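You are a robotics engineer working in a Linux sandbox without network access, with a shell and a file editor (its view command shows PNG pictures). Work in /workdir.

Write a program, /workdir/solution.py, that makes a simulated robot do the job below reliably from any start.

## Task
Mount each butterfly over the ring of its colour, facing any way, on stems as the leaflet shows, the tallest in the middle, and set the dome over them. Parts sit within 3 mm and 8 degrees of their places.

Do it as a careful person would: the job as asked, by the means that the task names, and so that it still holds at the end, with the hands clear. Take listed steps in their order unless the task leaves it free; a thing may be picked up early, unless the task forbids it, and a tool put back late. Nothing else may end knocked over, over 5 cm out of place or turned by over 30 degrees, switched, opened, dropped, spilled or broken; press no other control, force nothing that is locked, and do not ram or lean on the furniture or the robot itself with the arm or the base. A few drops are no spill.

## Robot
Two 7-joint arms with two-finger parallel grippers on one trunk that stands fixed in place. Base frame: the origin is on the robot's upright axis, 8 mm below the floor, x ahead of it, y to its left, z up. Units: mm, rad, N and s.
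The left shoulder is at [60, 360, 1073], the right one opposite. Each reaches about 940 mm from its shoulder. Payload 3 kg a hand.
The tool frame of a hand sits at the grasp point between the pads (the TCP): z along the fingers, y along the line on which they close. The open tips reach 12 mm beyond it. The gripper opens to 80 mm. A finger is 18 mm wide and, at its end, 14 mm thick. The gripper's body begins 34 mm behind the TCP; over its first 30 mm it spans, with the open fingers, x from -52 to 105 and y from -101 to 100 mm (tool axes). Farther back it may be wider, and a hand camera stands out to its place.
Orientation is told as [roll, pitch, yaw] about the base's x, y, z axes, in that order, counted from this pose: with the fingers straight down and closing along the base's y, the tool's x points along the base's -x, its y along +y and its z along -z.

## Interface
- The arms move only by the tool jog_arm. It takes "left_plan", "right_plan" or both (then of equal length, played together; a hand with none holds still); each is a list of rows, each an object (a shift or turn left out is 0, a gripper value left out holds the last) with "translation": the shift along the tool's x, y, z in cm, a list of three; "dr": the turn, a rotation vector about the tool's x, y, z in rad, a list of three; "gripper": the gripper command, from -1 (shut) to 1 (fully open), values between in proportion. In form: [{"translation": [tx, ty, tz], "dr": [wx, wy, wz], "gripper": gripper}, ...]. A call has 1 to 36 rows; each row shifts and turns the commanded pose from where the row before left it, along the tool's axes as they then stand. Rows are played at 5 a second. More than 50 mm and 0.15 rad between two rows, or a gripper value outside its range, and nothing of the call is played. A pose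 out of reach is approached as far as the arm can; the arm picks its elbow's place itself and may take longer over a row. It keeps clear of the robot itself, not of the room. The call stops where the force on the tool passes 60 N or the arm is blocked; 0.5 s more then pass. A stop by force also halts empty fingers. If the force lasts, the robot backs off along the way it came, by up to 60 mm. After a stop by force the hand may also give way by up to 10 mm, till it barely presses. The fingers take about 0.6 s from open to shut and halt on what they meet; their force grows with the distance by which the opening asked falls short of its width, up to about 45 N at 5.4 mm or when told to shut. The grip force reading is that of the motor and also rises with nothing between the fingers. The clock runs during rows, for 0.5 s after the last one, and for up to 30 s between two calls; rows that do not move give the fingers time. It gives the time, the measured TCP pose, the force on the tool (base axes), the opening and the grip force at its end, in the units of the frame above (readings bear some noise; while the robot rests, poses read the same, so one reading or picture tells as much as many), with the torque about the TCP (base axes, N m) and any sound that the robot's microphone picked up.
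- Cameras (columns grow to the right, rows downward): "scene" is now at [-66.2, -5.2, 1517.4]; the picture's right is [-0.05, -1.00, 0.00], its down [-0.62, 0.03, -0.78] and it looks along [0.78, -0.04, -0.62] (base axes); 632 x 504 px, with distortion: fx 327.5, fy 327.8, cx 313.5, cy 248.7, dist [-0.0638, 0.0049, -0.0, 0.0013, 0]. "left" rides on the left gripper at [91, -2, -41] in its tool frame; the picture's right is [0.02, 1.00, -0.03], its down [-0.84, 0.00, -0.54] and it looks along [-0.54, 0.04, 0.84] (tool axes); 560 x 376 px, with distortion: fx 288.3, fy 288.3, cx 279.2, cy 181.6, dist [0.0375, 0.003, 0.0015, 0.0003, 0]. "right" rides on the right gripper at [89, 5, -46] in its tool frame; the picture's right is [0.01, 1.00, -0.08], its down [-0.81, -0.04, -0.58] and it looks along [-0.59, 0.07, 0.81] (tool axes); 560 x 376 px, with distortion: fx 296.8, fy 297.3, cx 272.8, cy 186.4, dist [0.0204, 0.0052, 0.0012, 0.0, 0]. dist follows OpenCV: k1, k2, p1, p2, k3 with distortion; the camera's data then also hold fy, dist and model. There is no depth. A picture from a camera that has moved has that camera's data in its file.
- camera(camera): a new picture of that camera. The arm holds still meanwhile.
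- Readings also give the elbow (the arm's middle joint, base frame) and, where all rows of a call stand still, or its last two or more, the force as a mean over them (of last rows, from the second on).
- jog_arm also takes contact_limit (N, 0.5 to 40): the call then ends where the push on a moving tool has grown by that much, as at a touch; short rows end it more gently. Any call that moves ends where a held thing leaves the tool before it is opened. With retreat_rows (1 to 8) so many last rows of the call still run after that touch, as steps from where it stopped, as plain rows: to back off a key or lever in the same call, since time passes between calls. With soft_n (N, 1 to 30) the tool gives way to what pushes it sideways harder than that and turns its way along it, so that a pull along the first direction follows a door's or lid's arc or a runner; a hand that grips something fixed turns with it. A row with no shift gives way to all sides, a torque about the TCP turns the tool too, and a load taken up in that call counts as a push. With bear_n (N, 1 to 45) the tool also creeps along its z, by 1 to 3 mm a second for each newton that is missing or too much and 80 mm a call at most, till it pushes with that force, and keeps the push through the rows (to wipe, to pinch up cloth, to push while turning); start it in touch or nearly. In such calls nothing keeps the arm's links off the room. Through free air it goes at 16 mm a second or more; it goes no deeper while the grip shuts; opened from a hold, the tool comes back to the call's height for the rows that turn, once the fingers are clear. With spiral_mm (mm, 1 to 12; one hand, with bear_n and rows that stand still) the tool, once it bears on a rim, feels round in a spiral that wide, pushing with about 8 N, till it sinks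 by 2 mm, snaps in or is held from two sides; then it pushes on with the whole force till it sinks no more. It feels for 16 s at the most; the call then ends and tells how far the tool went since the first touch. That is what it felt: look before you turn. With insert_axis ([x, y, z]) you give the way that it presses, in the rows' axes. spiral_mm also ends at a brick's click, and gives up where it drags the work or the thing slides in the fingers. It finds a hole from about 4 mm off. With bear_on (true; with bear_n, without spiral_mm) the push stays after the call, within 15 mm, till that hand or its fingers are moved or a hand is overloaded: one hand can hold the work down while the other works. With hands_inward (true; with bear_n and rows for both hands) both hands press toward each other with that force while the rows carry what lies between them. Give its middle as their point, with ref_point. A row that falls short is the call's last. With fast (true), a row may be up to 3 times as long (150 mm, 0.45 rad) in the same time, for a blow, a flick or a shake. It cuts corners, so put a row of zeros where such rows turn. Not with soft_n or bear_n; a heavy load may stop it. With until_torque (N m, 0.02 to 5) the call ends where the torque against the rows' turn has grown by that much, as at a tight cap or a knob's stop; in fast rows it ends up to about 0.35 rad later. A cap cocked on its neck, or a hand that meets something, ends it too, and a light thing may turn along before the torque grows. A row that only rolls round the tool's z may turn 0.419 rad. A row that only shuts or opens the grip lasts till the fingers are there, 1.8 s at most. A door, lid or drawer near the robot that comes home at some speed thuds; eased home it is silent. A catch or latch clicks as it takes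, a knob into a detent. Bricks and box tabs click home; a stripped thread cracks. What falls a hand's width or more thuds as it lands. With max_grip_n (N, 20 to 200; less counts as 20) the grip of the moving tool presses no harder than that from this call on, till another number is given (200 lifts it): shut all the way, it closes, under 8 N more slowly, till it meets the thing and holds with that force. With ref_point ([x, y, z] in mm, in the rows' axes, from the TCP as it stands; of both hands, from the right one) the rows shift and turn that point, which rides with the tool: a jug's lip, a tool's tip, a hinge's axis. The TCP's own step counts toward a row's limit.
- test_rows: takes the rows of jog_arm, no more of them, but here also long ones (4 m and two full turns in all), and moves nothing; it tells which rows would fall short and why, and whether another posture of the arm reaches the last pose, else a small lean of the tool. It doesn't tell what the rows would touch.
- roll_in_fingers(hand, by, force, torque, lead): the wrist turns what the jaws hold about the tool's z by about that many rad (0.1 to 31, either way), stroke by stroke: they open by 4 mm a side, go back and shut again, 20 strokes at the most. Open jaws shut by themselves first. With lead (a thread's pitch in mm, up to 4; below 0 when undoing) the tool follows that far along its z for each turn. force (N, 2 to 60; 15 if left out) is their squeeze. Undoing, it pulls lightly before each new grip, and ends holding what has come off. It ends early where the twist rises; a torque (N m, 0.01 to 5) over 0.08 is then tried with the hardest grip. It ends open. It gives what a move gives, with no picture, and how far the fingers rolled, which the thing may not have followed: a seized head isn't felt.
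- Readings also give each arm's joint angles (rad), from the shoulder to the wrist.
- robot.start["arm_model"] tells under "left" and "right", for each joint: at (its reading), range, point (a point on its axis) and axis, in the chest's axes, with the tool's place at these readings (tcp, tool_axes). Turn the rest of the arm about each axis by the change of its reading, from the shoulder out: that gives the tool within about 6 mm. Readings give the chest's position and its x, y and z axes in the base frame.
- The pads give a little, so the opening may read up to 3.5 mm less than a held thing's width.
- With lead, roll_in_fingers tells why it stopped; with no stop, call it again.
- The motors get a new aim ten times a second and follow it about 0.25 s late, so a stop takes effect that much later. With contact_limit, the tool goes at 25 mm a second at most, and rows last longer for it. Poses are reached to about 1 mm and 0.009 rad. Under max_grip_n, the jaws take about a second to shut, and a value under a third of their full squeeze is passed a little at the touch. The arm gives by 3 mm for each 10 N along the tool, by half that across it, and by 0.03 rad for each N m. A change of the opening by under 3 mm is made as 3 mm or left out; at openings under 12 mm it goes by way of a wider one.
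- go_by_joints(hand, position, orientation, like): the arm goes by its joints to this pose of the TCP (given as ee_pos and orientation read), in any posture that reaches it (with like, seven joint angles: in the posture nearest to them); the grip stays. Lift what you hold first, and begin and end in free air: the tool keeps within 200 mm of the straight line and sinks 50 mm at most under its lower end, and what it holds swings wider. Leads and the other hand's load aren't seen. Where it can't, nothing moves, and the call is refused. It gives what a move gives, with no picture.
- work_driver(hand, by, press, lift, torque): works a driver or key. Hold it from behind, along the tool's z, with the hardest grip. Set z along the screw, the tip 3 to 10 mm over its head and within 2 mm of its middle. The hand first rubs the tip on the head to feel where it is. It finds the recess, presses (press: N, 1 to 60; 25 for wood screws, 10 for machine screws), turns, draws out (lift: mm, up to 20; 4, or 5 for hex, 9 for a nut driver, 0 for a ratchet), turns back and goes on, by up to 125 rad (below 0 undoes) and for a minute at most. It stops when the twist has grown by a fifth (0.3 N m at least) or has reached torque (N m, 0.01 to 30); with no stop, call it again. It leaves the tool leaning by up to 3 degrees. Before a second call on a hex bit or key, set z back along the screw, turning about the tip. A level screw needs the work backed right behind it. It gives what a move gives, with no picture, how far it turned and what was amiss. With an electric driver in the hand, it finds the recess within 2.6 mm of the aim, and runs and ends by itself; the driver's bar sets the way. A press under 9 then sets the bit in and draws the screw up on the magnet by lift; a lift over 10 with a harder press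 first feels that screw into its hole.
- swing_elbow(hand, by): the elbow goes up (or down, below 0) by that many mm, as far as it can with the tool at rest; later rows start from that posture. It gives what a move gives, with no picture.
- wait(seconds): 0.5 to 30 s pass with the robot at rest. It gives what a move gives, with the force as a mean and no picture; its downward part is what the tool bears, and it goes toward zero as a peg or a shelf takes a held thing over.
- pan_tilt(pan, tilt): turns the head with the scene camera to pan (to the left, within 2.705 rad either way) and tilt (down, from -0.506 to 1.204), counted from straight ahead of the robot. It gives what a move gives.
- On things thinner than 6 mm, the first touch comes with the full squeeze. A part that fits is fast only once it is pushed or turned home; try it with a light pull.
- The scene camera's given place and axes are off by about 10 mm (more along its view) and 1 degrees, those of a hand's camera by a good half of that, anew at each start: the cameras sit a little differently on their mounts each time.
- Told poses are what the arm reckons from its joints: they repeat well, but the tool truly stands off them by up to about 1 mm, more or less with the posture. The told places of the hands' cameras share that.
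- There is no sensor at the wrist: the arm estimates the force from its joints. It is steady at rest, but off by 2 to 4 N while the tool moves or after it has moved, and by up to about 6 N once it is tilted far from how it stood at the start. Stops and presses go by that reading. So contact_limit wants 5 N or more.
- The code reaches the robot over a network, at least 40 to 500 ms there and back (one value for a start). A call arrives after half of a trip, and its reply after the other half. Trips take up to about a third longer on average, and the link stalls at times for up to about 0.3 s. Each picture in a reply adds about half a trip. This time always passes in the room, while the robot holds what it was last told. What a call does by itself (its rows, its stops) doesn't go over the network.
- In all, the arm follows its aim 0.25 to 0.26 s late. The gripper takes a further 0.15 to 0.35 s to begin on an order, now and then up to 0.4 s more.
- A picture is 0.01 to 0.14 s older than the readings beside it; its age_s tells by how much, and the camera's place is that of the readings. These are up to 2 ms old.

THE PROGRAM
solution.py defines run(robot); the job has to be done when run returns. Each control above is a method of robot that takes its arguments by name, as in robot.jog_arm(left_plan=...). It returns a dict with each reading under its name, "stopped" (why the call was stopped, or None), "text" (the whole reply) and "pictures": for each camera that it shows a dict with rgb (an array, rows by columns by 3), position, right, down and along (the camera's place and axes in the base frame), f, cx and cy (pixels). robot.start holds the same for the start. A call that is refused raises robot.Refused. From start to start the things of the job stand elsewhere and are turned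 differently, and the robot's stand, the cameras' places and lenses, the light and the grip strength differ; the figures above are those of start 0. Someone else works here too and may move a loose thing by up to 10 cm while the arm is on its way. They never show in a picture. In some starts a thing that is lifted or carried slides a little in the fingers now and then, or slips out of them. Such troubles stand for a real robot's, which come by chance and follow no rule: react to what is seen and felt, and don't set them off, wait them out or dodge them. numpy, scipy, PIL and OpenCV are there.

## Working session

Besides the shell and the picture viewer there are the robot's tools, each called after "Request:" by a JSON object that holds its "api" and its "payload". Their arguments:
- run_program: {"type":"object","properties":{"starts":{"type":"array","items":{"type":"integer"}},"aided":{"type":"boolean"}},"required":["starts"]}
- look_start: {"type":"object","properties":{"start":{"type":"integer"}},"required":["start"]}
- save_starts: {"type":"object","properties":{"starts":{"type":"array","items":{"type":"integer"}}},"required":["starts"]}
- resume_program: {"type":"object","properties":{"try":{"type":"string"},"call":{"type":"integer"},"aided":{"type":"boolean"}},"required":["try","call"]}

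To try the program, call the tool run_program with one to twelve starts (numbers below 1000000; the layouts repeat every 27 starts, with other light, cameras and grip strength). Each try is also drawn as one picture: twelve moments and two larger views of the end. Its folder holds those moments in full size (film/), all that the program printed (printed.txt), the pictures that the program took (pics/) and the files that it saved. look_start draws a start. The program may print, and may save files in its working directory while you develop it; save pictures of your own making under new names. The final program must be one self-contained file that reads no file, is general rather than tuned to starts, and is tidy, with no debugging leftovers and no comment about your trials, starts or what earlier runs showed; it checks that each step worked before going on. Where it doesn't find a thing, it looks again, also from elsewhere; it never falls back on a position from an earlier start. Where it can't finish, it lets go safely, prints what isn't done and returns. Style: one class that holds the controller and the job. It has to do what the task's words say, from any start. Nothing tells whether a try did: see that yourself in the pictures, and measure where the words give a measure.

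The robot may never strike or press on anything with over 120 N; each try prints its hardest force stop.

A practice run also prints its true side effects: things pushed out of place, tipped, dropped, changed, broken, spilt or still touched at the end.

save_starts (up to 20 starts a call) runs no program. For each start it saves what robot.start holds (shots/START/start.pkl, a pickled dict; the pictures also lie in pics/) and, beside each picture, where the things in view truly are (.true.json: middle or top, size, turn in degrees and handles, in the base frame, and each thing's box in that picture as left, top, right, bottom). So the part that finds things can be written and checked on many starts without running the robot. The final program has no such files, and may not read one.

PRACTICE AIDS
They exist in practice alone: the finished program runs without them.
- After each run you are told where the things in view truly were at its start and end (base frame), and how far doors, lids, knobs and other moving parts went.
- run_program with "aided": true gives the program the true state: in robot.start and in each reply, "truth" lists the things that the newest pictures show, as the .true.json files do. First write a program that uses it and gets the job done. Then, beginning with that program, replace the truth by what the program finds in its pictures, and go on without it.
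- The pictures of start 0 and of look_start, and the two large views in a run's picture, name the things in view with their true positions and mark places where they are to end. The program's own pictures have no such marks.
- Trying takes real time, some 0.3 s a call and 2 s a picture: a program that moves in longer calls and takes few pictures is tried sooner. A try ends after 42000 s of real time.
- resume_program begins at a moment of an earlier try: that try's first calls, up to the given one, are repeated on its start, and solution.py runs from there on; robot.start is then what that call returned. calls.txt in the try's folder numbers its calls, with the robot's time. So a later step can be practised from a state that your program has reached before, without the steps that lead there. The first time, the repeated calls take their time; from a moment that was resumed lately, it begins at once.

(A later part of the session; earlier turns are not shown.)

```bash
cd /workdir; cat src/f_move.py src/g_job.py
```

```text
    # ---- Moving -------------------------------------------------------------------------------

    def tool(self, hand):
        turn = Rotation.from_euler("xyz", self.reading[hand + "_orientation"]).as_rotvec()
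        return frame(self.reading[hand + "_ee_pos"], turn) @ DOWNWARD

    def coordinates(self, hand, tool):
        """A tool's position, lean and yaw, the yaw counted within the wrist's range."""
        axis = np.cross(tool[:3, 2], UP)
        lean = unit(axis) * np.arctan2(norm(axis), -tool[2, 2])
        level = frame(turn=-lean) @ tool @ DOWNWARD
        away = tool[:3, 3] - self.shoulders[hand]
        middle = np.arctan2(away[1], away[0]) + (np.pi / 4 if hand == "right" else -np.pi / 4)
        yaw = middle + (yaw_of(level) - middle + np.pi) % (2 * np.pi) - np.pi
        return np.array([*tool[:3, 3], *lean, yaw])

    def between(self, hand, start, end, stride=45):
        """Tool poses from after one up to another, no more than a row's length apart."""
        first, last = self.coordinates(hand, start), self.coordinates(hand, end)
        change = last - first
        count = 1 + int(max(norm(change[:3]) / stride, (norm(change[3:6]) + abs(change[6])) / 0.14))
        return [frame(at[:3], at[3:6]) @ frame(turn=at[6] * UP) @ DOWNWARD
                for at in np.linspace(first, last, count + 1)[1:]]

    def play(self, hand, poses, opening=None, rest=0, **options):
        """Lead the tool through these poses; tell whether it got there without a stop."""
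        steps = [inv(before) @ after for before, after in zip([self.tool(hand), *poses], poses)]
        rows = [{"translation": (step[:3, 3] / 10).tolist(),
                 "dr": Rotation.from_matrix(step[:3, :3]).as_rotvec().tolist()}
                for step in steps + [np.eye(4)] * rest]
        if opening is not None:
            rows[0]["gripper"] = float(np.clip(opening / 40 - 1, -1, 1))
        for first in range(0, len(rows), 36):
            self.reading = self.robot.jog_arm(**{hand + "_plan": rows[first:first + 36]}, **options)
            if self.reading["stopped"]:
                return False
        return True

    def go(self, hand, *tools, stride=45, **options):
        """Move by way of these poses, through free air."""
        poses = [pose for start, end in zip([self.tool(hand), *tools], tools)
                 for pose in self.between(hand, start, end, stride)]
        arrived = self.play(hand, poses, **options)
        self.check_hold()
        if not arrived:
            raise RuntimeError(f"the {hand} arm was stopped: {self.reading['stopped']}")

    def descend(self, hand, goal, stride, force):
        """Come straight down to a pose, from close above it, but stop at a touch."""
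        tool = self.tool(hand)
        above = raised(goal, tool[2, 3] - goal[2, 3])
        self.play(hand, self.between(hand, tool, above) + self.between(hand, above, goal, stride),
                  contact_limit=force)
        self.check_hold()

    def check_hold(self):
        if self.held and self.reading[self.held.hand + "_width"] < 2:
            part, self.held = self.held.part, None
            self.forget(part)
            raise RuntimeError(f"the {part.kind} part left the fingers")

    def overhead(self, hand, tool, height):
        """The pose at a height over a tool pose, drawn in as far as the arm's reach asks."""
        tool = raised(tool, max(height - tool[2, 3], 0))
        inward = unit((self.shoulders[hand] - tool[:3, 3]) * (1, 1, 0))
        return frame(inward * max(-1.1 * self.posture(hand, tool)[0], 0)) @ tool

    def is_free(self, hand, tool, margin, opening=None):
        """Whether the hand, with what it holds or if opened wider, keeps this margin at a pose."""
        load = self.held.part if self.held else None
        obstacles, width = self.obstacles(load), max(opening or 0, self.reading[hand + "_width"])
        gap = self.clearance(hand, tool, width, obstacles)
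        if load:
            balls = self.balls(SimpleNamespace(kind=load.kind, pose=tool @ self.held.pose))
            gaps = cdist(balls[:, :3], obstacles[:, :3]) - balls[:, 3:] - obstacles[:, 3]
            gap = gaps.min(initial=gap)
        return gap > margin

    def travel(self, hand, goal, opening=None):
        """Go up, across at the lowest safe height, and down to a pose; open only once up."""
        start = self.tool(hand)
        hanging = norm(self.held.pose[:3, 3]) + TENON if self.held else 15
        safe = self.plinth.pose[2, 3] + (150 if "dome" in self.missing() else 70) + hanging
        lowest = max(safe, min(start[2, 3], goal[2, 3]))
        for height in lowest + np.arange(0, 260, 20):
            corners = [self.overhead(hand, pose, height) for pose in (start, goal)]
            if all(self.is_free(hand, pose, 15, opening)
                   for pose in self.between(hand, *corners, 20)):
                break
        if opening and opening > self.reading[hand + "_width"] + 3 and start[2, 3] < height:
            self.go(hand, corners[0])
        self.go(hand, *corners, goal, opening=opening, rest=1)

    def work_with(self, hand):
        """Give the work to an empty hand, with its elbow up; the other goes out of the way."""
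        if self.working not in (None, hand):
            self.travel(self.working, frame(PARKED[self.working]) @ DOWNWARD)
        fresh, self.working = hand != self.working, hand
        if hand and (fresh or abs(self.reading[hand + "_joint angles"][2]) > 1.3):
            if not fresh:
                self.travel(hand, frame(READY[hand]) @ DOWNWARD)
            with suppress(self.robot.Refused):
                self.reading = self.robot.go_by_joints(hand=hand, position=list(READY[hand]),
                                                       orientation=[0, 0, 0], like=list(ELBOW_UP))

    def look(self, hand, target, heading, dip, distance, lowest=160):
        """A picture of a place from about the given direction; None if the arm can't get there."""
        lens, tries = self.lenses[hand], []
        for veer, sink, back, squint in product(around(1.2, 0.2), np.arange(0, 0.7, 0.15),
                                                (0, 0.15, 0.3, 0.5), (0, 0.2)):
            aim = frame(target, (heading + veer) * UP) @ frame(turn=(0, dip - sink, 0))
            eye = transform(aim, (-distance * (1 + back), 0, 0))
            tilt = dip - sink - squint - np.arcsin(lens[2, 2])
            tool = (frame(eye, (heading + veer) * UP) @ frame(turn=(0, tilt, 0)) @ DOWNWARD
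                    @ frame(-lens[:3, 3]))
            if min(tool[2, 3], eye[2]) > self.plinth.pose[2, 3] + lowest:
                tries.append((abs(veer) + 2 * sink + 2 * back + 2 * squint, tool))
        for _, tool in sorted(tries, key=lambda pair: pair[0]):
            if np.isfinite(self.effort(hand, tool)) and self.is_free(hand, tool, 20, 80):
                self.work_with(hand)
                self.travel(hand, tool, opening=80)
                return self.photograph(hand)
        return None

    # ---- The survey ---------------------------------------------------------------------------

    def nearest_hands(self, point):
        return sorted(HANDS, key=lambda hand: norm(point - self.shoulders[hand]))

    def find_plinth(self):
        """Find the plinth from the head, then from the nearer hand; give that hand's view."""
        for gaze in (None, (0, 0.7), (0.5, 0.7), (-0.5, 0.7)):
            self.work_with(None)
            if gaze:
                self.reading = self.robot.pan_tilt(pan=gaze[0], tilt=gaze[1])
            score, pose = match_plinth(self.photograph("scene"), np.arange(300, 1200, 3),
                                       np.arange(-800, 800, 3), np.arange(700, 1001, 25))
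            if score < 0.42:
                continue
            self.plinth = SimpleNamespace(kind="plinth", pose=pose)
            x, y, z = middle = pose[:3, 3]
            view = self.look(self.nearest_hands(middle)[0], middle, self.heading(), 0.9, 380, 220)
            if not view:
                continue
            score, pose = match_plinth(view, x + around(220, 2), y + around(200, 2),
                                       z + around(90, 15))
            if score > 0.45:
                self.plinth.pose = pose
                if self.fit(self.plinth, [view], (20, 20, 20, 0, 0, 0.2)) > 0.4:
                    return view
        raise RuntimeError("the plinth is not to be seen")

    def measure_plinth(self, views):
        """See where the plinth now is, if the views show enough of it; give how far it moved."""
        plinth = SimpleNamespace(**vars(self.plinth))
        views = sorted(views, key=lambda view: -self.outline(plinth, view).count)[:3]
        if not views or self.outline(plinth, views[0]).count < 60:
            return 0
        if self.slide(plinth, views, lattice(around(5, 1), around(5, 1), [0])) < 0:
            poses = [self.plinth.pose @ frame(turn=yaw * UP) for yaw in around(0.3, 0.06)]
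            self.choose(plinth, views[:1], poses, lattice(around(110, 3), around(110, 3), [0]))
        if self.fit(plinth, views, (3, 3, 1.5, 0, 0, 0.004)) < 0.55:
            raise RuntimeError("the plinth isn't where it was seen")
        for part in self.parts:
            if self.over(TRAY, part.pose[:3, 3]):
                part.pose = plinth.pose @ inv(self.plinth.pose) @ part.pose
        moved, self.plinth = norm((plinth.pose - self.plinth.pose)[:3, 3]), plinth
        return moved

    def tour(self, hand):
        """A hand's views from its stations along the tray."""
        for y, heading, dip, distance in STATIONS[hand]:
            view = self.look(hand, self.on_kit((0, y, 0)), self.heading() + heading, dip, distance)
            if view:
                yield view

    def heading(self):
        """The way across the tray; each trouble varies it, so that no search is a repeat."""
        return yaw_of(self.plinth.pose) + 0.4 * np.sin(2 * self.troubles)

    def missing(self):
        """The kinds of the parts whose places aren't known."""
        kinds = [*STEM_OF_RING.values(), *["butterfly"] * len(RINGS), "dome"]
        for part in self.parts:
            kinds.remove(part.kind)
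        return kinds

    def forget(self, part):
        self.parts = [other for other in self.parts if other is not part]
        self.forgotten.append((part.kind, self.middle(part)))

    def review(self, views, least=28):
        """Forget the parts that the views should show but don't, and find the missing ones."""
        self.measure_plinth(views)
        shifts = lattice(around(3, 1), around(3, 1), [0]).reshape(-1, 3)
        for part in self.parts:
            near = self.views_of(self.middle(part), views, 3)
            if len(near) > 1 and self.likeness([part], near, shifts).max() < -15:
                self.forget(part)
        for family in (["butterfly"], ["dome"], STEM_LENGTHS):
            kinds = [kind for kind in family if kind in self.missing()]
            if kinds and len(views) > 1:
                self.detect(kinds, views, least)
        self.name_butterflies(views)

    def name_butterflies(self, views):
        unnamed = [part for part in self.parts if part.kind == "butterfly" and not part.colour]
        if unnamed:
            names = sorted(set(STEM_OF_RING) - {part.colour for part in self.parts})
            fields = PAINTED["butterfly"][:, :3] - 2 * PAINTED["butterfly"][:, 6:9]
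            patches = [transform(part.pose, self.scale * fields) for part in unnamed]
            for part, name in zip(unnamed, self.name_colours(patches, views, names)):
                part.colour = name

    def name_colours(self, patches, views, names):
        """Share out colour names among patches of points, by their hue and saturation."""
        tints = []
        for patch in patches:
            seen = [sample(view.rgb, project(view, patch))
                    for view in self.views_of(patch.mean(0), views, 3)]
            hue, saturation, _ = colorsys.rgb_to_hsv(*np.nanmedian(np.vstack(seen), axis=0))
            tints.append(saturation * np.exp(2j * np.pi * hue))
        known = [0.7 * np.exp(1j * np.radians(HUES[name])) if name in HUES else 0 for name in names]
        _, chosen = linear_sum_assignment(abs(np.subtract.outer(tints, known)) ** 2)
        return [names[index] for index in chosen]

    def survey(self):
        """Look the kit over with both hands, calibrating on the plinth and the butterflies."""
        views = [self.find_plinth()]
        self.parts = []
        self.calibrate([self.plinth], views)
        self.find_leaflet(views)
        for hand in self.nearest_hands(self.plinth.pose[:3, 3]):
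            marks = [self.plinth] + self.parts
            for view in self.tour(hand):
                if self.align(view, marks):
                    self.calibrate(marks, [old for old in views if old.shift.any()] + [view])
                views.append(view)
            for view in views:
                self.place_camera(view)
            self.detect(["butterfly"], views, attitudes=[False])
        marks = [self.plinth] + self.parts
        aligned = [view for view in views if view.shift.any() or self.align(view, marks)]
        self.calibrate(marks, aligned)
        self.find_leaflet(views)
        self.pegs = self.in_kit([mark.pose[:3, 3] for mark in marks])[1:]
        self.review(views)
        patches = [self.on_kit(ring + 9.5 * compass(16)) for ring in RINGS]
        self.steps = self.list_steps(self.name_colours(patches, views, sorted(STEM_OF_RING)))

    def inspect(self, place):
        """Review what is round a place and, if a part is still missing, the whole tray."""
        target, views = np.append(place[:2], self.ground(place)), []
        for heading, dip in ((0.7, 1.0), (-0.7, 1.0), (0.0, 0.7), (1.5, 1.3)):
            view = self.look(self.nearest_hands(target)[0], target, self.heading() + heading, dip,
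                             290)
            views += [view] if view else []
            if len(views) == 2 and not self.missing():
                break
        self.review(views, least=60)
        if self.missing():
            hands = sorted(HANDS, key=lambda hand: hand != self.working)
            self.review(views + [view for hand in hands for view in self.tour(hand)])

    # ---- Handling parts -----------------------------------------------------------------------

    def close_in(self, part, move):
        """Measure a part from beside and from above its grasp, and give the pose to take it at."""
        hand, grasp = move.hand, inv(part.pose) @ move.pick
        aside = [raised(move.pick, height) @ frame((0, side, 0))
                 for height, side in product((75, 110), (55, -55, 30, -30))]
        aside = [tool for tool in aside
                 if np.isfinite(self.effort(hand, tool)) and self.is_free(hand, tool, 12)]
        self.work_with(hand)
        self.travel(hand, (aside + [raised(move.pick, 75)])[0], opening=move.opening)
        views, shifts = [self.photograph(hand)], lattice(around(5, 1), around(5, 1), [0])
< truncated lines 277-304 >
...ppend(pick)
            self.forget(part)
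            raise RuntimeError(f"the fingers didn't close on the {part.kind} part")
        # The jaws centre and square the part, so only a miss within the pads' plane remains.
        miss = inv(self.tool(hand)) @ pick
        miss = frame(miss[:3, 3] * (1, 0, 1), (0, np.arctan2(miss[0, 2], miss[2, 2]), 0))
        self.held = SimpleNamespace(hand=hand, part=part, hold=move.hold, origin=part.pose,
                                    pose=miss @ inv(pick) @ part.pose)

    def carried(self):
        return self.tool(self.held.hand) @ self.held.pose

    def measure_held(self, view):
        """See how the part now sits in the fingers."""
        part, tool = self.held.part, self.tool(self.held.hand)
        part.pose = self.carried()
        pads = tool @ frame(PAD_POINT * UP)
        shifts = np.append(0, np.arange(-20, 6, 0.5))[:, None] * UP
        scores = self.likeness([part], [view], shifts)
        if scores.max() > max(scores[0], 0) + 6:
            part.pose = frame(shifts[scores.argmax()]) @ part.pose
        swing = 0.05 if part.kind == "dome" else 0.004
        if self.fit(part, [view], (0.2, 0.7, 0.2, 0.005, swing, 0), pads) > 0.3:
            self.held.pose = inv(tool) @ part.pose

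    def bring(self, goal, height):
        """The tool pose that has the held part level with a goal, and so far above it."""
        part = self.carried()
        pose = frame(goal[:3, 3] + height * UP, np.cross(part[:3, 2], goal[:3, 2]))
        return pose @ frame(-part[:3, 3]) @ self.tool(self.held.hand)

    def lower(self, goal):
        """Ease the held part down toward a goal; give how far above it the part comes to rest."""
        hand = self.held.hand
        self.go(hand, self.bring(goal, 22), stride=15)
        way = goal[:3, 3] - self.carried()[:3, 3]
        if norm(way[:2]) > 5:
            raise RuntimeError(f"the {hand} arm doesn't get there")
        beyond = 20 if self.held.part.kind in STEM_LENGTHS else 9
        self.descend(hand, frame(way - beyond * UP) @ self.tool(hand), 2.2, 7)
        return self.carried()[2, 3] - goal[2, 3]

    def release(self):
        """Let the part settle in a loose grip, then open as far as there is room, and lift off."""
        hand, part, tool = self.held.hand, self.held.part, self.tool(self.held.hand)
        width, plays, _ = GRIPS[self.held.hold]
        part.pose, self.held = self.carried(), None
        obstacles = self.obstacles(part)
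        for opening in self.scale * width + np.array([24, 18, 12, 9, plays[0]]):
            if all(self.clearance(hand, raised(tool, height), opening, obstacles) > 4
                   for height in (0, 15, 30, 45)):
                break
        for stage in sorted({self.scale * width + plays[0], opening}):
            self.play(hand, [], opening=stage, rest=2)
        self.go(hand, raised(self.tool(hand), 45), stride=15, rest=1)

    def carry(self, goal, height):
        self.travel(self.held.hand, raised(goal @ inv(self.held.pose), height))

    def set_down(self, goal):
        """Put the held part down on the tray; an early touch is tried once more."""
        hand, part = self.held.hand, self.held.part
        self.carry(goal, 50)
        if self.lower(goal) > 2:
            self.descend(hand, raised(self.tool(hand), -25), 2.2, 7)
        self.release()
        part.pose = frame((part.pose - goal)[:3, 3] * (1, 1, 0)) @ goal

    def take_aim(self, job):
        """From above a job's place, measure the held part and the plinth."""
        hand = self.held.hand
        self.go(hand, self.bring(self.goal(job), AIM_HEIGHTS[job.kind]), stride=15, rest=1)
        for closer in range(1 + (job.kind == "dome")):
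            if closer:
                self.descend(hand, self.bring(self.goal(job), 24), 5, 10)
            view = self.photograph(hand)
            self.measure_held(view)
            if self.measure_plinth([view]) > 8:
                raise RuntimeError("the plinth has been moved")

    def seat(self, job):
        """Put the held part home. If it is blocked, aim anew and feel round for where it sinks."""
        centre, beside = np.zeros((1, 3)), (4, 0, 0)
        for offsets in (centre, np.vstack([centre, beside, centre, 1.8 * compass(6)]),
                        3.5 * compass(10)):
            self.take_aim(job)
            highest = -np.inf
            for offset in offsets:
                height = self.lower(frame(offset) @ self.goal(job))
                if -6 < height < 4 or (self.reading["stopped"] and height < highest - 6):
                    return
                highest = max(highest, height)
                self.go(self.held.hand, raised(self.tool(self.held.hand), 24 - height), stride=15)
        raise RuntimeError(f"the {job.name} doesn't go home")

    def mount(self, goal, job):
        """Carry the held part to its seat, put it home, and see that it sits there."""
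        hand, part = self.held.hand, self.held.part
        self.carry(goal, AIM_HEIGHTS[job.kind])
        self.seat(job)
        self.release()
        part.pose = frame(self.on_kit(job.place), yaw_of(part.pose) * UP)
        view = self.photograph(hand)
        self.measure_plinth([view])
        shifts = [lattice(around(1, 1), around(1, 1), zs) for zs in (around(2, 1), (7, 9, 11))]
        home, high = (self.likeness([part], [view], grid.reshape(-1, 3)).max() for grid in shifts)
        if home < max(high - 5, 0):
            raise RuntimeError(f"the {job.name} isn't plainly seen in its place")

    # ---- The job ------------------------------------------------------------------------------

    def goal(self, job):
        return frame(self.on_kit(job.place))

    @staticmethod
    def suits(part, job):
        return (part.kind, part.colour) == (job.kind, job.colour)

    def fills(self, part, job):
        return (self.suits(part, job) and part.pose[2, 2] > 0.99
                and norm(part.pose[:3, 3] - self.on_kit(job.place)) < 5)

    def open_jobs(self):
        return [job for step in self.steps for job in step
                if not any(self.fills(part, job) for part in self.parts)]

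    def is_walled_in(self, job, earlier):
        """Whether no hand can safely get at a job's place once the earlier jobs are done."""
        walls = [self.balls(SimpleNamespace(kind=other.kind, pose=self.goal(other)))
                 for other in earlier]
        poses = turned(self.goal(job))
        return not self.plan(job.kind, poses, poses, np.vstack([self.obstacles(), *walls]), 7)

    def list_steps(self, colours):
        """The leaflet's steps, each a list of jobs: far rings first, low butterflies first."""
        stems, butterflies = ({kind: [] for kind in STEM_LENGTHS} for _ in range(2))
        for ring, colour in sorted(zip(RINGS, colours), key=lambda pair: -pair[0][0]):
            kind = STEM_OF_RING[colour]
            stem = f"{kind} stem of the {colour} ring"
            stems[kind].append(Job(stem, kind, None, ring, []))
            butterflies[kind].append(Job(f"{colour} butterfly", "butterfly", colour,
                                         ring + STEM_LENGTHS[kind] * UP, [stem]))
        dome = Job("dome", "dome", None, -DOME_STEP * UP,
                   [job.name for step in (*stems.values(), *butterflies.values()) for job in step])
        long_stems, early, late = stems["medium"] + stems["tall"], [], []
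        for job in stems["short"]:
            (early if self.is_walled_in(job, long_stems) else late).append(job)
        return [early, long_stems, late, *butterflies.values(), [dome]]

    def loose_parts(self, *jobs):
        """The parts that suit any of these jobs and aren't mounted yet."""
        return [part for part in self.parts if any(self.suits(part, job) for job in jobs)
                and not any(self.fills(part, other) for step in self.steps for other in step)]

    def strays(self, radius):
        """The loose stems and butterflies that are within this distance of the plinth's middle."""
        return [part for part in self.loose_parts(*self.open_jobs()) if part.kind != "dome"
                and norm(self.in_kit(self.middle(part))[:2]) < radius]

    def next_move(self, jobs, margin):
        """The best move toward one of these jobs, or None. A move to a relay has no job."""
        best, bound, self.costs, self.margin = None, np.inf, {}, margin
        for relay, job in product((False, True), jobs):
            if bound < (RELAY_COST + 2 if relay else 3):
                break
            goals = turned(self.goal(job))
            seats = [part for part in self.parts if job.kind == "butterfly"
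                     and norm(part.pose[:2, 3] - goals[0][:2, 3]) < 5]
            for part in self.loose_parts(job):
                starts, obstacles = alike(part.kind, part.pose), self.obstacles(part, *seats)
                move = (self.plan_relay(part, goals, obstacles, bound) if relay else
                        self.plan(part.kind, starts, goals, obstacles, bound))
                if move:
                    move.part, move.job = part, None if relay else job
                    best, bound = move, move.cost
        return best

    def blockers(self, part):
        """The parts, none with another on it, that keep the hands from a part; loose ones first."""
        small = [other for other in self.parts if other.kind != "dome"]
        for others in (self.strays(np.inf), small):
            wish = self.plan_aside(part, self.obstacles(*others))
            if wish:
                tools = [raised(wish.pick, height) for height in APPROACH]
                return [other for other in others if other is not part
                        and not any(top.pose[2, 3] > other.pose[2, 3] + 10
                                    and norm((top.pose - other.pose)[:2, 3]) < 5 for top in small)
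                        and any(self.clearance(wish.hand, tool, wish.opening, self.balls(other))
                                < self.margin for tool in tools)]
        return []

    def easing_move(self, parts, margin):
        """A move that puts aside one of these awkward parts or a part in its way, or None."""
        self.costs, self.margin = {}, margin
        for part in parts:
            if part.kind == "dome" or sum(part is other for other in self.eased) > 1:
                continue
            move = self.plan_aside(part, self.obstacles(part))
            # A sphere under the desk keeps the free spots away from the part, but not the hand.
            reserved = (*self.middle(part) - 99 * UP, 45)
            for other in [] if move else self.blockers(part):
                move = move or self.plan_aside(other, np.vstack([self.obstacles(other), reserved]))
            if move:
                self.eased.append(move.part)
                return move
        return None

    def any_move(self, jobs):
        """The most careful move that clears the plinth or else serves these jobs, or None."""
        move = (self.easing_move(self.strays(PLINTH_RADIUS + 12), TIGHT)
                or self.next_move(jobs, ROOMY))
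        for margin in (TIGHT, BRUSHING):
            move = (move or self.next_move(jobs, margin)
                    or self.easing_move(self.loose_parts(*jobs), margin))
        return move

    def advance(self):
        """Make one move in the first unfinished step; a step that is stuck waits for the others."""
        names = {job.name for job in self.open_jobs()}
        steps = [[job for job in step if job.name in names and names.isdisjoint(job.needs)]
                 for step in self.steps]
        jobs = min(filter(None, steps), key=lambda jobs: self.stalls.count(jobs[0].name) // 2)
        if jobs[0].kind == "dome":
            self.inspect(self.plinth.pose[:3, 3])
            if len(self.open_jobs()) != 1:
                return
        move = self.any_move(jobs)
        if not move:
            self.stalls.append(jobs[0].name)
            why = "can't be reached" if self.loose_parts(jobs[0]) else "isn't found"
            for part in self.loose_parts(jobs[0]):
                self.forget(part)
                self.inspect(self.middle(part))
            raise RuntimeError(f"the {jobs[0].name} {why}")
        goal = move.motion @ move.part.pose
        self.take(move.part, move)
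        if move.job:
            self.mount(goal, move.job)
        else:
            self.set_down(goal)

    def let_go(self):
        """Stand the held part on a free spot of the tray."""
        hand, part = self.held.hand, self.held.part
        obstacles = self.obstacles(part)
        poses = np.array([pose for rest in self.rests(part, np.eye(4), obstacles)
                          for pose in alike(part.kind, rest)] + [self.held.origin])
        place = self.best_tool(hand, poses @ inv(self.held.pose), self.reading[hand + "_width"] + 8,
                               obstacles, np.inf, picking=False)
        self.set_down(poses[place.index if place else -1])

    def recover(self):
        """After a trouble, free the hand and look again."""
        if self.held:
            self.let_go()
        if self.working:
            self.inspect(self.tool(self.working)[:3, 3])

    def withdraw(self):
        """Put down what may still be held, and take the hands out of the way."""
        with suppress(RuntimeError, self.robot.Refused):
            if self.held:
                self.let_go()
        with suppress(RuntimeError, self.robot.Refused):
            if self.held:
                drop = self.carried()[2, 3] - self.on_kit((0, 0, DESK[4]))[2]
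                self.descend(self.held.hand, raised(self.tool(self.held.hand), -drop), 4, 7)
                self.release()
        with suppress(RuntimeError, self.robot.Refused):
            self.work_with(None)

    def run(self):
        """Build the display, and print what isn't done."""
        for hand in sorted(HANDS, key=lambda hand: -abs(self.tool(hand)[1, 3])):
            self.play(hand, self.between(hand, self.tool(hand), frame(PARKED[hand]) @ DOWNWARD))
        troubled = False
        for _ in range(MOST_MOVES):
            try:
                if not self.steps:
                    self.survey()
                    troubled = bool(self.missing())
                elif troubled:
                    self.recover()
                    troubled = False
                elif self.open_jobs():
                    self.advance()
                else:
                    break
            except (RuntimeError, self.robot.Refused) as trouble:
                print(f"Trouble: {trouble}")
                troubled, self.troubles = True, self.troubles + 1
            if self.troubles > MOST_TROUBLES:
                break
        self.withdraw()
        left_over = [job.name for job in self.open_jobs()] if self.steps else ["all of it"]
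        print(f"Not done: {', '.join(left_over)}" if left_over else "The display is complete.")


def run(robot):
    DisplayBuilder(robot).run()
```

```bash
cd /workdir; sed -n 138,186p src/g_job.py; cat src/e_plan.py
```

```text
            hands = sorted(HANDS, key=lambda hand: hand != self.working)
            self.review(views + [view for hand in hands for view in self.tour(hand)])

    # ---- Handling parts -----------------------------------------------------------------------

    def close_in(self, part, move):
        """Measure a part from beside and from above its grasp, and give the pose to take it at."""
        hand, grasp = move.hand, inv(part.pose) @ move.pick
        aside = [raised(move.pick, height) @ frame((0, side, 0))
                 for height, side in product((75, 110), (55, -55, 30, -30))]
        aside = [tool for tool in aside
                 if np.isfinite(self.effort(hand, tool)) and self.is_free(hand, tool, 12)]
        self.work_with(hand)
        self.travel(hand, (aside + [raised(move.pick, 75)])[0], opening=move.opening)
        views, shifts = [self.photograph(hand)], lattice(around(5, 1), around(5, 1), [0])
        if self.likeness([part], views, shifts.reshape(-1, 3)).max() > -8:
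            hover = raised(move.pick, 35)
            self.go(hand, self.overhead(hand, hover, self.tool(hand)[2, 3]), hover, rest=1)
            views.append(self.photograph(hand))
            self.slide(part, views, shifts)
            if (self.settle(part, views) > 0.3 and self.likeness([part], views)[0] > 15
                    and self.likeness([part], views[1:])[0] > -8):
                if part.kind == "butterfly":
                    self.allow_lean(part, views)
                return part.pose @ grasp
        self.forget(part)
        raise RuntimeError(f"the {part.kind} part isn't where it was seen")

    def take(self, part, move):
        """Grasp a part, and note how it sits in the fingers."""
        hand, pick = move.hand, self.close_in(part, move)
        if angle_between(pick, move.pick) > 0.4:
            raise RuntimeError(f"the {part.kind} part is turned otherwise than it seemed")
        self.descend(hand, pick, 5, 10)
        if norm((self.tool(hand) - pick)[:3, 3]) > 6:
            self.failed.append(pick)
            raise RuntimeError(f"the fingers can't get down to the {part.kind} part")
        if part.pose[2, 2] < 0.4 and pick[2, 3] < self.ground(self.middle(part)) + 18:
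            self.descend(hand, raised(pick, -5), 1, 5)
        self.play(hand, [], opening=0, rest=1, max_grip_n=45 if part.kind == "dome" else 25)
        if abs(self.reading[hand + "_width"] + 1 - self.scale * GRIPS[move.hold][0]) > 3:
            self.play(hand, [], opening=move.opening, rest=1)
            self.failed.append(pick)
            self.forget(part)
            raise RuntimeError(f"the fingers didn't close on the {part.kind} part")
        # The jaws centre and square the part, so only a miss within the pads' plane remains.
        miss = inv(self.tool(hand)) @ pick
        miss = frame(miss[:3, 3] * (1, 0, 1), (0, np.arctan2(miss[0, 2], miss[2, 2]), 0))
        self.held = SimpleNamespace(hand=hand, part=part, hold=move.hold, origin=part.pose,
    # ---- Planning -----------------------------------------------------------------------------

    def posture(self, hand, tools):
        """For tool poses, with the elbow up: the reach to spare, and the wrist's bend and roll."""
        x, z = tools[..., :3, 0], tools[..., :3, 2]
        flange = tools[..., :3, 3] - HAND_LENGTH * z - self.shoulders[hand]
        forearm = unit(flange)
        for _ in range(4):
            outward = unit(forearm - z * dot(forearm, z))
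            wrist = flange - WRIST_OFFSET * outward
            span, line = norm(wrist, axis=-1, keepdims=True), unit(wrist)
            cosine = (span ** 2 + FOREARM ** 2 - UPPER_ARM ** 2) / (2 * span * FOREARM)
            dip = FOREARM_KINK + np.arccos(np.clip(cosine, -1, 1))
            forearm = line * np.cos(dip) + unit(line * line[..., 2:] - UP) * np.sin(dip)
        bend = np.arccos(dot(forearm, z)) * (dot(outward, line) > 0)
        roll = np.arctan2(dot(np.cross(outward, x), z), -dot(outward, x))
        roll = (roll * (1 if hand == "right" else -1) + 2.36) % (2 * np.pi) - 2.36
        return REACH - span[..., 0], bend[..., 0], roll[..., 0]

    def effort(self, hand, tools):
        """How awkward tool poses are for an arm; infinite where it can't take them."""
        spare, bend, roll = self.posture(hand, tools)
        lean = np.arccos(np.clip(-tools[..., 2, 2], -1, 1))
        effort = (np.maximum(1 - spare / 25, 0) ** 2 + 8 * np.maximum(0.55 - bend, 0) ** 2
                  + 0.15 * roll ** 2 + 1.25 * lean ** 2 + 0.25 * lean)
        possible = (spare > 0) & (bend > 0.3) & (-1.8 < roll) & (roll < 3.4) & (lean < 1.2)
        return np.where(possible, effort, np.inf)

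    def obstacles(self, *but):
        """Spheres that fill the leaflet, the pegs and all known parts but these."""
        pegs = [(*self.on_kit(peg + z * UP), radius) for peg in self.pegs
                for z, radius in ((-4, 7), (7, 3))]
        return np.vstack([self.leaflet, *pegs, *(self.balls(part) for part in self.parts
                                                 if not any(part is other for other in but))])

    def clearance(self, hand, tool, opening, obstacles):
        """The least gap between the hand and the obstacles or, but for its fingers, the ground."""
        lens = np.repeat(self.lenses[hand][:3, 3] * (1, 0, 1), 2)
        boxes = np.vstack([FINGER_BOXES + np.repeat((0, opening / 2, 0), 2), HAND_BOXES,
                           CAMERA_BOX + lens])
        middles, halves = (boxes[:, 1::2] + boxes[:, ::2]) / 2, (boxes[:, 1::2] - boxes[:, ::2]) / 2
        near = obstacles[norm(obstacles[:, :3] - transform(tool, -110 * UP), axis=1) < 220]
        local = transform(inv(tool), near[:, :3])
        local[:, 1] = abs(local[:, 1])
        gaps = norm(np.maximum(abs(local[:, None] - middles) - halves, 0), axis=-1) - near[:, 3:]
        skin = lattice((-1, 1), around(1, 0.25), (-1, 1)).reshape(-1, 1, 3)
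        skin = middles[1:] + halves[1:] * skin
        skin = transform(tool, np.vstack([skin, skin * (1, -1, 1)]))
        floor = self.ground(skin, 4)
        if self.margin == ROOMY:
            floor[:, 1:] += CLUTTER_HEIGHT * ~self.over(CLUTTER_FREE, skin[:, 1:])
        heights = (skin[..., 2] - floor)[self.over(DESK, skin, 30)]
        return min(gaps.min(initial=99), heights.min(initial=99))

    def hidden_share(self, hand, tool, obstacles):
        """The share of what lies between the fingers that others overlap as seen from above it."""
        eye = (raised(tool, 35) @ self.lenses[hand])[:3, 3]
        others = obstacles[len(self.leaflet):]
        points = tool[:3, 3] - np.arange(0, 30, 5)[:, None] * UP
        depth = unit(points - eye) @ (others[:, :3] - eye).T
        miss = ((others[:, :3] - eye) ** 2).sum(1) - depth ** 2
        return (miss < (others[:, 3] + 4) ** 2).any(1).mean()

    def has_failed(self, tool):
        """Whether a grasp much like this one has been tried in vain."""
        return any(norm((tool - other)[:3, 3]) < 4 and angle_between(tool, other) < 0.2
                   for other in self.failed)

    def bites(self, kind, pose):
        """Whether the pads cover enough of a part's thick middle, at a pose in the tool's frame."""
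        if kind not in STEM_LENGTHS:
            return True
        x, _, z = transform(pose, self.scale * np.arange(0.5, STEM_LENGTHS[kind])[:, None] * UP).T
        return ((abs(x) < 9) & (z < 12) & (abs(x) + z < 18)).sum() >= 4

    def approach_cost(self, hand, tool, opening, obstacles, picking):
        """The cost of coming straight down to a tool pose; infinite if that can't be done.

        Also gives the pose, which for picking is lifted till the finger tips clear the ground.
        """
        tips = transform(tool, lattice((-9, 9), np.outer((1, -1), (opening / 2, opening / 2 + 14)),
                                       [12]))
        lift = max((self.ground(tips, 1) + 1 - tips[..., 2]).max(), 0)
        tool, gap = raised(tool, lift * picking), np.inf
        if lift > (6 if picking else 2.5) or picking and self.has_failed(tool):
            return np.inf, tool
        for height in APPROACH:
            gap = min(gap, self.clearance(hand, raised(tool, height), opening, obstacles))
            if gap < self.margin:
                return np.inf, tool
        cost = self.effort(hand, np.array([tool, raised(tool, 45)])).max()
        cost += 0.2 * lift + 4 * max(1 - gap / 12, 0) ** 2
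        return cost + (self.hidden_share(hand, tool, obstacles) if picking else 0), tool

    def best_tool(self, hand, tools, opening, obstacles, bound, picking):
        """The cost, index and pose of the cheapest tool pose under a bound, or None."""
        efforts, best = self.effort(hand, tools), None
        for index in np.argsort(efforts):
            if efforts[index] >= bound:
                break
            tool = tools[index]
            key = (hand, tool.tobytes(), opening, obstacles.sum(), picking)
            if key not in self.costs:
                self.costs[key] = self.approach_cost(hand, tool, opening, obstacles, picking)
            cost, tool = self.costs[key]
            if cost < bound:
                bound, best = cost, SimpleNamespace(cost=cost, index=index, tool=tool)
        return best

    def plan(self, kind, starts, goals, obstacles, bound):
        """The cheapest move under a bound that takes a part from any start to any goal, or None."""
        width, plays, heights = GRIPS[kind]
        if kind in STEM_LENGTHS and starts[0, 2, 2] < 0.9:
            heights += (*range(heights[0] - 5, 0, -7), STEM_LENGTHS[kind] + 2, -1,
                        STEM_LENGTHS[kind] + 5)
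        tilts = np.array([frame(turn=(0, tilt, 0)) for tilt in np.radians(around(150, 5))])
        options, best = [], None
        for hand, height in product(HANDS, heights):
            grips = frame(self.scale * height * UP) @ tilts @ DOWNWARD @ frame(-PAD_POINT * UP)
            picks, places = (self.effort(hand, poses @ grips[:, None]).min(1)
                             for poses in (starts, goals))
            for play, (grip, pick, place) in product(plays, zip(grips, picks, places)):
                cost = (1.5 * plays.index(play) + 0.7 * heights.index(height) ** 0.7
                        + 0.3 * (hand != self.working))
                options.append((cost + pick + place, cost, place, hand, play, grip))
        for least, cost, rest, hand, play, grip in sorted(options, key=lambda option: option[0]):
            if least >= bound:
                break
            opening = self.scale * width + 2 * play
            pick = self.best_tool(hand, starts @ grip, opening, obstacles, bound - cost - rest,
                                  picking=True)
            if not pick or not self.bites(kind, inv(pick.tool) @ starts[pick.index]):
                continue
            place = self.best_tool(hand, goals @ inv(starts[pick.index]) @ pick.tool,
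                                   self.scale * width + plays[0], obstacles,
                                   bound - cost - pick.cost, picking=False)
            if place:
                bound = cost + pick.cost + place.cost
                best = SimpleNamespace(cost=bound, hand=hand, hold=kind, opening=opening, job=None,
                                       pick=pick.tool, motion=place.tool @ inv(pick.tool))
        return best

    def room(self, points, obstacles):
        """How far points on the tray are, seen from above, from obstacles, walls and edges."""
        balls = np.vstack([obstacles, (*self.plinth.pose[:3, 3], PLINTH_RADIUS)])
        return np.min([(cdist(points[:, :2], balls[:, :2]) - balls[:, 3]).min(1),
                       self.inset(TRAY, points) - 8, -self.inset(RACK, points) - 11], axis=0)

    def free_spots(self, reach, obstacles):
        """Places on the tray with this much room round them, nearest the plinth first."""
        spots = self.on_kit(lattice(around(90, 10), np.arange(-380, 300, 10), [TRAY[4]]))
        spots, free = spots.reshape(-1, 3), []
        room = self.room(spots, obstacles)
        for index in np.argsort(-room):
            if room[index] > reach and all(norm(spots[index] - spot) > 60 for spot in free):
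                free.append(spots[index])
        return sorted(free, key=lambda spot: norm(spot - self.plinth.pose[:3, 3]))[:8]

    def rests(self, part, attitude, obstacles):
        """Poses on free spots of the tray in which a part rests at an attitude, turned any way."""
        if part.kind in STEM_LENGTHS and attitude[2, 2] < 0.99:
            attitude = frame(turn=FALLS[part.kind][0])
        pose = self.grounded(part.kind, attitude)
        spots = self.free_spots(28 if part.kind == "butterfly" else 18, obstacles)
        twins = len(alike(part.kind, pose)) if pose[2, 2] > 0.99 else 1
        rests = []
        for spot, yaw in product(spots, np.arange(0, 2 * np.pi / twins, 0.35)):
            rest = SimpleNamespace(kind=part.kind, pose=frame(spot, yaw * UP) @ pose)
            balls = self.balls(rest)
            if (self.room(balls[:, :3], obstacles) > balls[:, 3] + 4).all():
                rests.append(rest.pose)
        return rests

    def plan_relay(self, part, goals, obstacles, bound):
        """The first half of the cheapest way to a goal by a stop on the tray, at the whole cost."""
        best, starts = None, alike(part.kind, part.pose)
        for attitude in [np.eye(4)] + [part.pose] * int(part.pose[2, 2] < 0.9):
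            for rest in self.rests(part, attitude, obstacles):
                rests = alike(part.kind, rest)
                onward = self.plan(part.kind, rests, goals, obstacles, bound - RELAY_COST)
                move = onward and self.plan(part.kind, starts, rests, obstacles,
                                            bound - RELAY_COST - onward.cost)
                if move:
                    move.cost += onward.cost + RELAY_COST
                    best, bound = move, move.cost
        return best

    def plan_aside(self, part, obstacles):
        """A move that takes a part to a free spot and rights it as far as can be, or None."""
        holds = [(part.kind, np.eye(4))] + [(hold, frame(*at)) for hold, *at in HOLDS[part.kind]]
        turns = RIGHTINGS if part.kind == "butterfly" else RIGHTINGS[:1]
        attitudes = [frame(turn=turn) for turn in turns if np.cos(norm(turn)) > part.pose[2, 2]]
        for attitude, (hold, handle) in product(attitudes + [part.pose], holds):
            rests = self.rests(part, attitude, obstacles)
            move = rests and self.plan(hold, alike(hold, part.pose @ handle), rests @ handle,
                                       obstacles, np.inf)
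            if move:
                move.part = part
                return move
        return None
```

```bash
cd /workdir; cat dev/wrap.py; cat dev/dropstub.py; cat /tmp/q.py; for r in 194 198 199; do echo == $r; cat runs/031_start$r/printed.txt | cut -c1-220 | tail -30; done
```

```text
"development wrapper: logs calls and traces the controller"
import pickle,time,functools,numpy as np,traceback,sys,os
from scipy.spatial.transform import Rotation as Rot
np.set_printoptions(suppress=True,precision=1,linewidth=190)
class Log:
    def __init__(s,r):
        s._r=r; s.start=r.start; s.Refused=r.Refused; s.f=open('calls.pkl','wb'); pickle.dump(dict(r.start),s.f); s.n=0
    def __getattr__(s,name):
        def call(**k):
            try: rep=getattr(s._r,name)(**k)
            except s.Refused as e:
                pickle.dump((name,k,str(e)),s.f); s.f.flush(); raise
            s.n+=1; s.last=rep; pickle.dump((name,k,dict(rep)),s.f); s.f.flush(); return rep
        return call
class End(BaseException): pass
def calls(run):
    f=open(f'/workdir/runs/{run}/calls.pkl','rb'); L=[]
    try:
        while 1: L.append(pickle.load(f))
    except (EOFError,pickle.UnpicklingError): return L
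class Replay:
    class Refused(Exception): pass
    def __init__(s,run,stop=1e9): s.L=calls(run); s.start=s.L[0]; s.n=0; s.stop=stop
    def __getattr__(s,name):
        def call(**k):
            if s.n+1>=len(s.L) or s.n>=s.stop or s.L[s.n+1][0]!=name: raise End(s.n)
            s.n+=1; s.last=s.L[s.n][2]; return s.last
        return call
def six(T): return np.r_[T[:3,3],np.degrees(Rot.from_matrix(T[:3,:3]).as_rotvec())]
def trace(B,out):
    inv=np.linalg.inv; B.allviews=[]; depth=[0]
    def say(*a): print(f"[{B.robot.n} {B.reading['clock']:.0f}]",*a,file=out,flush=True)
    B.say=say
    def hook(name,pre=None,post=None,quiet=False):
        if not hasattr(B,name): return
        f=getattr(B,name)
        def g(*a,**k):
            c=pre(*a,**k) if pre else None
            depth[0]+=quiet
            try: r=f(*a,**k)
            except Exception as e:
                if not hasattr(e,'said'): e.said=1; say('!!',name,repr(e))
                raise
            finally: depth[0]-=quiet
            if post: post(r,c,*a,**k)
            return r
        setattr(B,name,g)
    def ph(r,c,cam):
        r.n=B.robot.n; B.allviews.append(r); del B.allviews[:-16]
        T=getattr(B.robot,'last',{}).get('truth') or []
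        if isinstance(T,dict): T=T.get('things',[])
        r.truth=B.truth=T=[t for t in T if "centre" in t]
        if B.held and T:
            k=B.held.part.kind; mid={'short':6.7,'medium':18.2,'tall':29.7,'butterfly':11.7,'dome':72}[k]*B.scale; P=B.tool(cam)@B.held.pose; p=P[:3,3]+mid*P[:3,2]
            C=[t for t in T if k in t['name'] and 'plinth' not in t['name']]
            if C: t=min(C,key=lambda t:np.linalg.norm(t['centre']-p)); say('  TRUE-est (tool axes)',(t['centre']-p)@B.tool(cam)[:3,:3],'tilt',t.get('tilt'))
    hook('photograph',post=ph)
    hook('fit',lambda t,*a,**k:t.pose,lambda r,c,t,v,*a,**k:depth[0] or say('  fit',t.kind,f'{r:.2f}',[int(B.outline(t,w).count) for w in v],'d',(t.pose-c)[:3,3],six(inv(c)@t.pose)[3:]))
    hook('slide',lambda t,*a,**k:t.pose,lambda r,c,t,*a,**k:depth[0] or t.kind=='plinth' or say('  slide',t.kind,f'{r:.0f}',(t.pose-c)[:3,3]))
    hook('choose',quiet=True)
    hook('detect',lambda *a,**k:len(B.parts),lambda r,c,kinds,v,*a,**k:say('detect',len(kinds),kinds[0],len(v),a,' '.join(f"{p.kind[0]}{B.in_kit(p.pose[:3,3]).round().astype(int).tolist()}{'L' if p.pose[2,2]<.9 else ''}:{B.likeness([p],B.views_of(p.pose[:3,3],v))[0]:.0f}" for p in B.parts[c:])),True)
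    hook('survey',post=lambda r,c:say('survey',[j.name for j in B.steps[0]],B.plinth.pose[:3,3],round(B.scale,3),'missing',B.missing(),''.join(p.colour[0] for p in B.parts if p.colour)))
    ln=lambda t:round(np.degrees(np.arctan2(t[2,0],-t[2,2])))
    hook('take',lambda p,m:say('TAKE',p.kind,p.colour or '',m.hand,'' if m.job else 'RELAY',f'cost {m.cost:.1f}',[(ln(t),round(np.degrees(B.coordinates(m.hand,t)[6]))) for t in (m.pick,m.motion@m.pick)],B.in_kit(p.pose[:3,3])),lambda r,c,p,m:say('  held w',B.reading[m.hand+'_width']))
    hook('measure_held',lambda *a,**k:B.held.pose,lambda r,c,*a,**k:say('  inhand',(B.held.pose-c)[:3,3],six(inv(c)@B.held.pose)[3:],B.reading[B.held.hand+'_width']))
    hook('lower',post=lambda r,c,g,*a,**k:say(f'  lower',(B.carried()-g)[:3,3],B.reading[B.held.hand+'_wrist_force']))
    hook('mount',post=lambda r,c,g,j:say('  DONE',j.name))
    hook('forget',lambda p:say('  FORGET',p.kind,B.in_kit(p.pose[:3,3])))
    hook('next_move',lambda j,*a:time.time(),lambda r,c,j,*a:time.time()-c>15 and say('planned',round(time.time()-c)))
    def pl(r,c,h,poses,*a,**k):
        e=six(inv(poses[-1])@B.tool(h)) if len(poses) else np.zeros(6)
        if 'contact_limit' in k and B.held and not r: return
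        if not r or np.linalg.norm(e[:3])>5 or np.linalg.norm(e[3:])>2: say('  play',h,e,str(B.reading['stopped'])[:75],B.reading[h+'_width'],B.reading[h+'_wrist_force'],*([] if 'contact_limit' in k else [np.array(B.reading[h+'_joint angles'])]))
    hook('play',post=pl)
    for n in ('close_in','go','recover','advance','set_down'): hook(n)
def main(robot,sol):
    t=time.time(); out=open('trace.txt','w'); B=sol.DisplayBuilder(Log(robot)); trace(B,out)
    try: B.run()
    except Exception: traceback.print_exc(file=out); print(traceback.format_exc()[-600:])
    print('real',round(time.time()-t),'calls',B.robot.n); out.close()
def replay(run,stop=1e9,out=None):
    import sol
    B=sol.DisplayBuilder(Replay(run,stop)); trace(B,out or open(os.devnull,'w'))
    try: B.run()
    except End as e: print('replay ended',e)
    return B
class Dropper:
    "opens the fingers during some carries, to practise recovery"
    def __init__(s,r,chance): s._r=r; s.start=r.start; s.Refused=r.Refused; s.chance=chance; s.armed=False; s.rng=np.random.default_rng(); s.w=0; s.k=0
    def __getattr__(s,n): return getattr(s._r,n)
    def jog_arm(s,**k):
        h='left' if 'left_plan' in k else 'right'; rows=k[h+'_plan']
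        if s.armed and len(rows)>6 and 'gripper' not in rows[0]:
            s.armed=False; at=int(s.rng.integers(1,min(len(rows)-4,8))); rows=[dict(r) for r in rows[:at+4]]; rows[at]['gripper']=(s.w+9)/40-1
            s._r.jog_arm(**{h+'_plan':rows}); r=dict(s._r.jog_arm(**{h+'_plan':[{'gripper':-1.}]})); r['stopped']='injected drop'; return r
        r=s._r.jog_arm(**k); s.w=r[h+'_width']
        s.armed=rows[0].get('gripper')==-1 and not 20<s.w<27 and s.chance(s)
        return r
def dropping(robot,sol):
    out=open('trace.txt','w'); B=sol.DisplayBuilder(Log(Dropper(robot,lambda s:True))); trace(B,out)
    for h in sorted(sol.HANDS,key=lambda h:-abs(B.tool(h)[1,3])): B.play(h,B.between(h,B.tool(h),sol.frame(sol.PARKED[h])@sol.DOWNWARD))
    B.survey(); jobs=[j for st in B.steps for j in st][:-1]; import types
    for i,j in enumerate(jobs[2:6]+jobs[7:]):
        try:
            m=B.next_move([j],2.5)
            if not m: continue
            g=m.motion@m.part.pose; B.take(m.part,m); B.carry(g,62)
        except RuntimeError as e:
            if 'left the' not in str(e): continue
        if B.held: B.let_go(); continue
        def review(V): 
            st={k:v for k,v in B.__dict__.items() if k not in('robot','allviews','costs','reading') and not isinstance(v,types.FunctionType)}
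            st['truth']=[t for v in V for t in v.truth]; st['lost']=m.part; pickle.dump((st,V),open(f'drop{i}.pkl','wb'))
        B.review=review
        try: B.inspect(B.tool(B.working)[:3,3])
        except RuntimeError: pass
def righting(robot,sol):
    out=open('trace.txt','w'); B=sol.DisplayBuilder(Log(robot)); trace(B,out); fr=sol.frame; UP=sol.UP
    for h in sorted(sol.HANDS,key=lambda h:-abs(B.tool(h)[1,3])): B.play(h,B.between(h,B.tool(h),fr(sol.PARKED[h])@sol.DOWNWARD))
    B.survey(); H=[('butterfly',np.eye(4))]+[('wings',fr(p,y*UP)) for p,y in sol.WING_HOLDS+[((0,5,18),1.57)]]
    def do(p,m): g=m.motion@p.pose; B.take(p,m); B.set_down(g)
    def tilt(p):
        B.photograph(B.working); C=[t for t in B.truth if 'enamel' in t['name']]
        return min(C,key=lambda t:np.linalg.norm(t['centre']-B.middle(p))).get('tilt') if C else None
    cols=list(sol.STEM_OF_RING); np.random.shuffle(cols)
    for col,seq in zip(cols,[[(1,(-.72,-.39,0))],[(4,(-1.57,0,0))],[(0,(0,1.,0)),(0,(0.2,2.35,0))]]):
        o=[]; get=lambda:[p for p in B.parts if p.colour==col][0]
        try:
            for h,turn in seq:
                p=get(); B.margin=0; B.costs={}; m=B.plan(H[h][0],sol.alike(H[h][0],p.pose@H[h][1]),fr(4*UP)@B.rests(p,fr(turn=turn))@H[h][1],B.obstacles(p),np.inf)
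                if not m: o.append('noplan'); break
                do(p,m); o.append(('made',tilt(p))); B.forget(p); B.inspect(B.middle(p))
            for _ in range(5):
                p=get(); B.margin=-3; B.costs={}
                if p.pose[2,2]>.99: break
                m=B.plan_aside(p)
                if not m: o.append('NONE'); break
                try: do(p,m); o.append((m.hold,tilt(p))); B.forget(p); B.inspect(B.middle(p))
                except RuntimeError as e: o.append(str(e)); B.recover()
        except (RuntimeError,IndexError) as e:
            o.append(repr(e))
            try: B.recover()
            except RuntimeError: pass
        print(col,o)
    B.withdraw()
import sys; sys.path.insert(0,'/workdir/dev')
import sol031 as sol, wrap
sol.MOST_TROUBLES=8
def chance(s):
    hit=s.k<2 and s.rng.random()<(0.25 if 27<s.w<36 else 0.2 if s.w<20 else 0); s.k+=hit; return hit
def run(robot): wrap.main(wrap.Dropper(robot,chance),sol)
import wrap,sys,numpy as np
run=sys.argv[1]; a,b=int(sys.argv[2]),int(sys.argv[3]); L=wrap.calls(run); key=sys.argv[4] if len(sys.argv)>4 else 'short'
for n in range(a,b+1):
    name,k,r=L[n]
    if isinstance(r,str): print(n,name,r); continue
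    if name=='camera':
        print(n,name,k,[(np.round(t['centre']).tolist(),t.get('tilt')) for t in r.get('truth') or [] if key in t['name'] and 'centre' in t]); continue
    h='left' if 'left_plan' in k or k.get('hand')=='left' else 'right'
    rows=k.get(h+'_plan',[])
    print(n,name,h,len(rows),rows[0].get('gripper') if rows else '',{x:y for x,y in k.items() if 'plan' not in x},round(r['clock'],1),r[h+'_ee_pos'],r[h+'_orientation'],'w',r[h+'_width'],r[h+'_finger_force'],r[h+'_wrist_force'],str(r['stopped'])[:60],r.get('sound'),[(np.round(t['centre']).tolist(),t.get('tilt')) for t in r.get('truth') or [] if key in t['name'] and 'centre' in t] if len(sys.argv)>5 else '')
== 194
Trouble: the medium part left the fingers
Trouble: the medium part left the fingers
Trouble: the short part left the fingers
Trouble: the butterfly part left the fingers
Trouble: the right arm was stopped: stopped in row 4 (right hand): the held thing left the tool; the commanded pose is now the measured one
Trouble: the butterfly part left the fingers
Trouble: the right arm was stopped: stopped in row 4 (right hand): the held thing left the tool; the commanded pose is now the measured one
Trouble: the butterfly part left the fingers
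Trouble: the butterfly part isn't where it was seen
Not done: orange butterfly, green butterfly, red butterfly, purple butterfly, blue butterfly, dome
real 1446 calls 344
== 198
Trouble: the medium part left the fingers
Trouble: the short part left the fingers
Trouble: the short stem of the white ring can't be reached
Trouble: the short stem of the white ring can't be reached
Trouble: the purple butterfly isn't plainly seen in its place
Trouble: the butterfly part left the fingers
Trouble: the tall part left the fingers
Trouble: the left arm was stopped: stopped in row 4 (left hand): the held thing left the tool; the commanded pose is now the measured one
Trouble: the butterfly part left the fingers
Not done: short stem of the white ring, white butterfly, orange butterfly, green butterfly, red butterfly, purple butterfly, blue butterfly, dome
real 2412 calls 517
== 199
Trouble: the medium part left the fingers
Trouble: the short part left the fingers
Trouble: the fingers can't get down to the short part
Trouble: the fingers can't get down to the short part
Trouble: the fingers didn't close on the short part
Trouble: the short part isn't where it was seen
Trouble: the fingers can't get down to the short part
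Trouble: the short part isn't where it was seen
Trouble: the fingers can't get down to the short part
Not done: short stem of the orange ring, yellow butterfly, white butterfly, orange butterfly, green butterfly, red butterfly, purple butterfly, blue butterfly, dome
real 1444 calls 283
```

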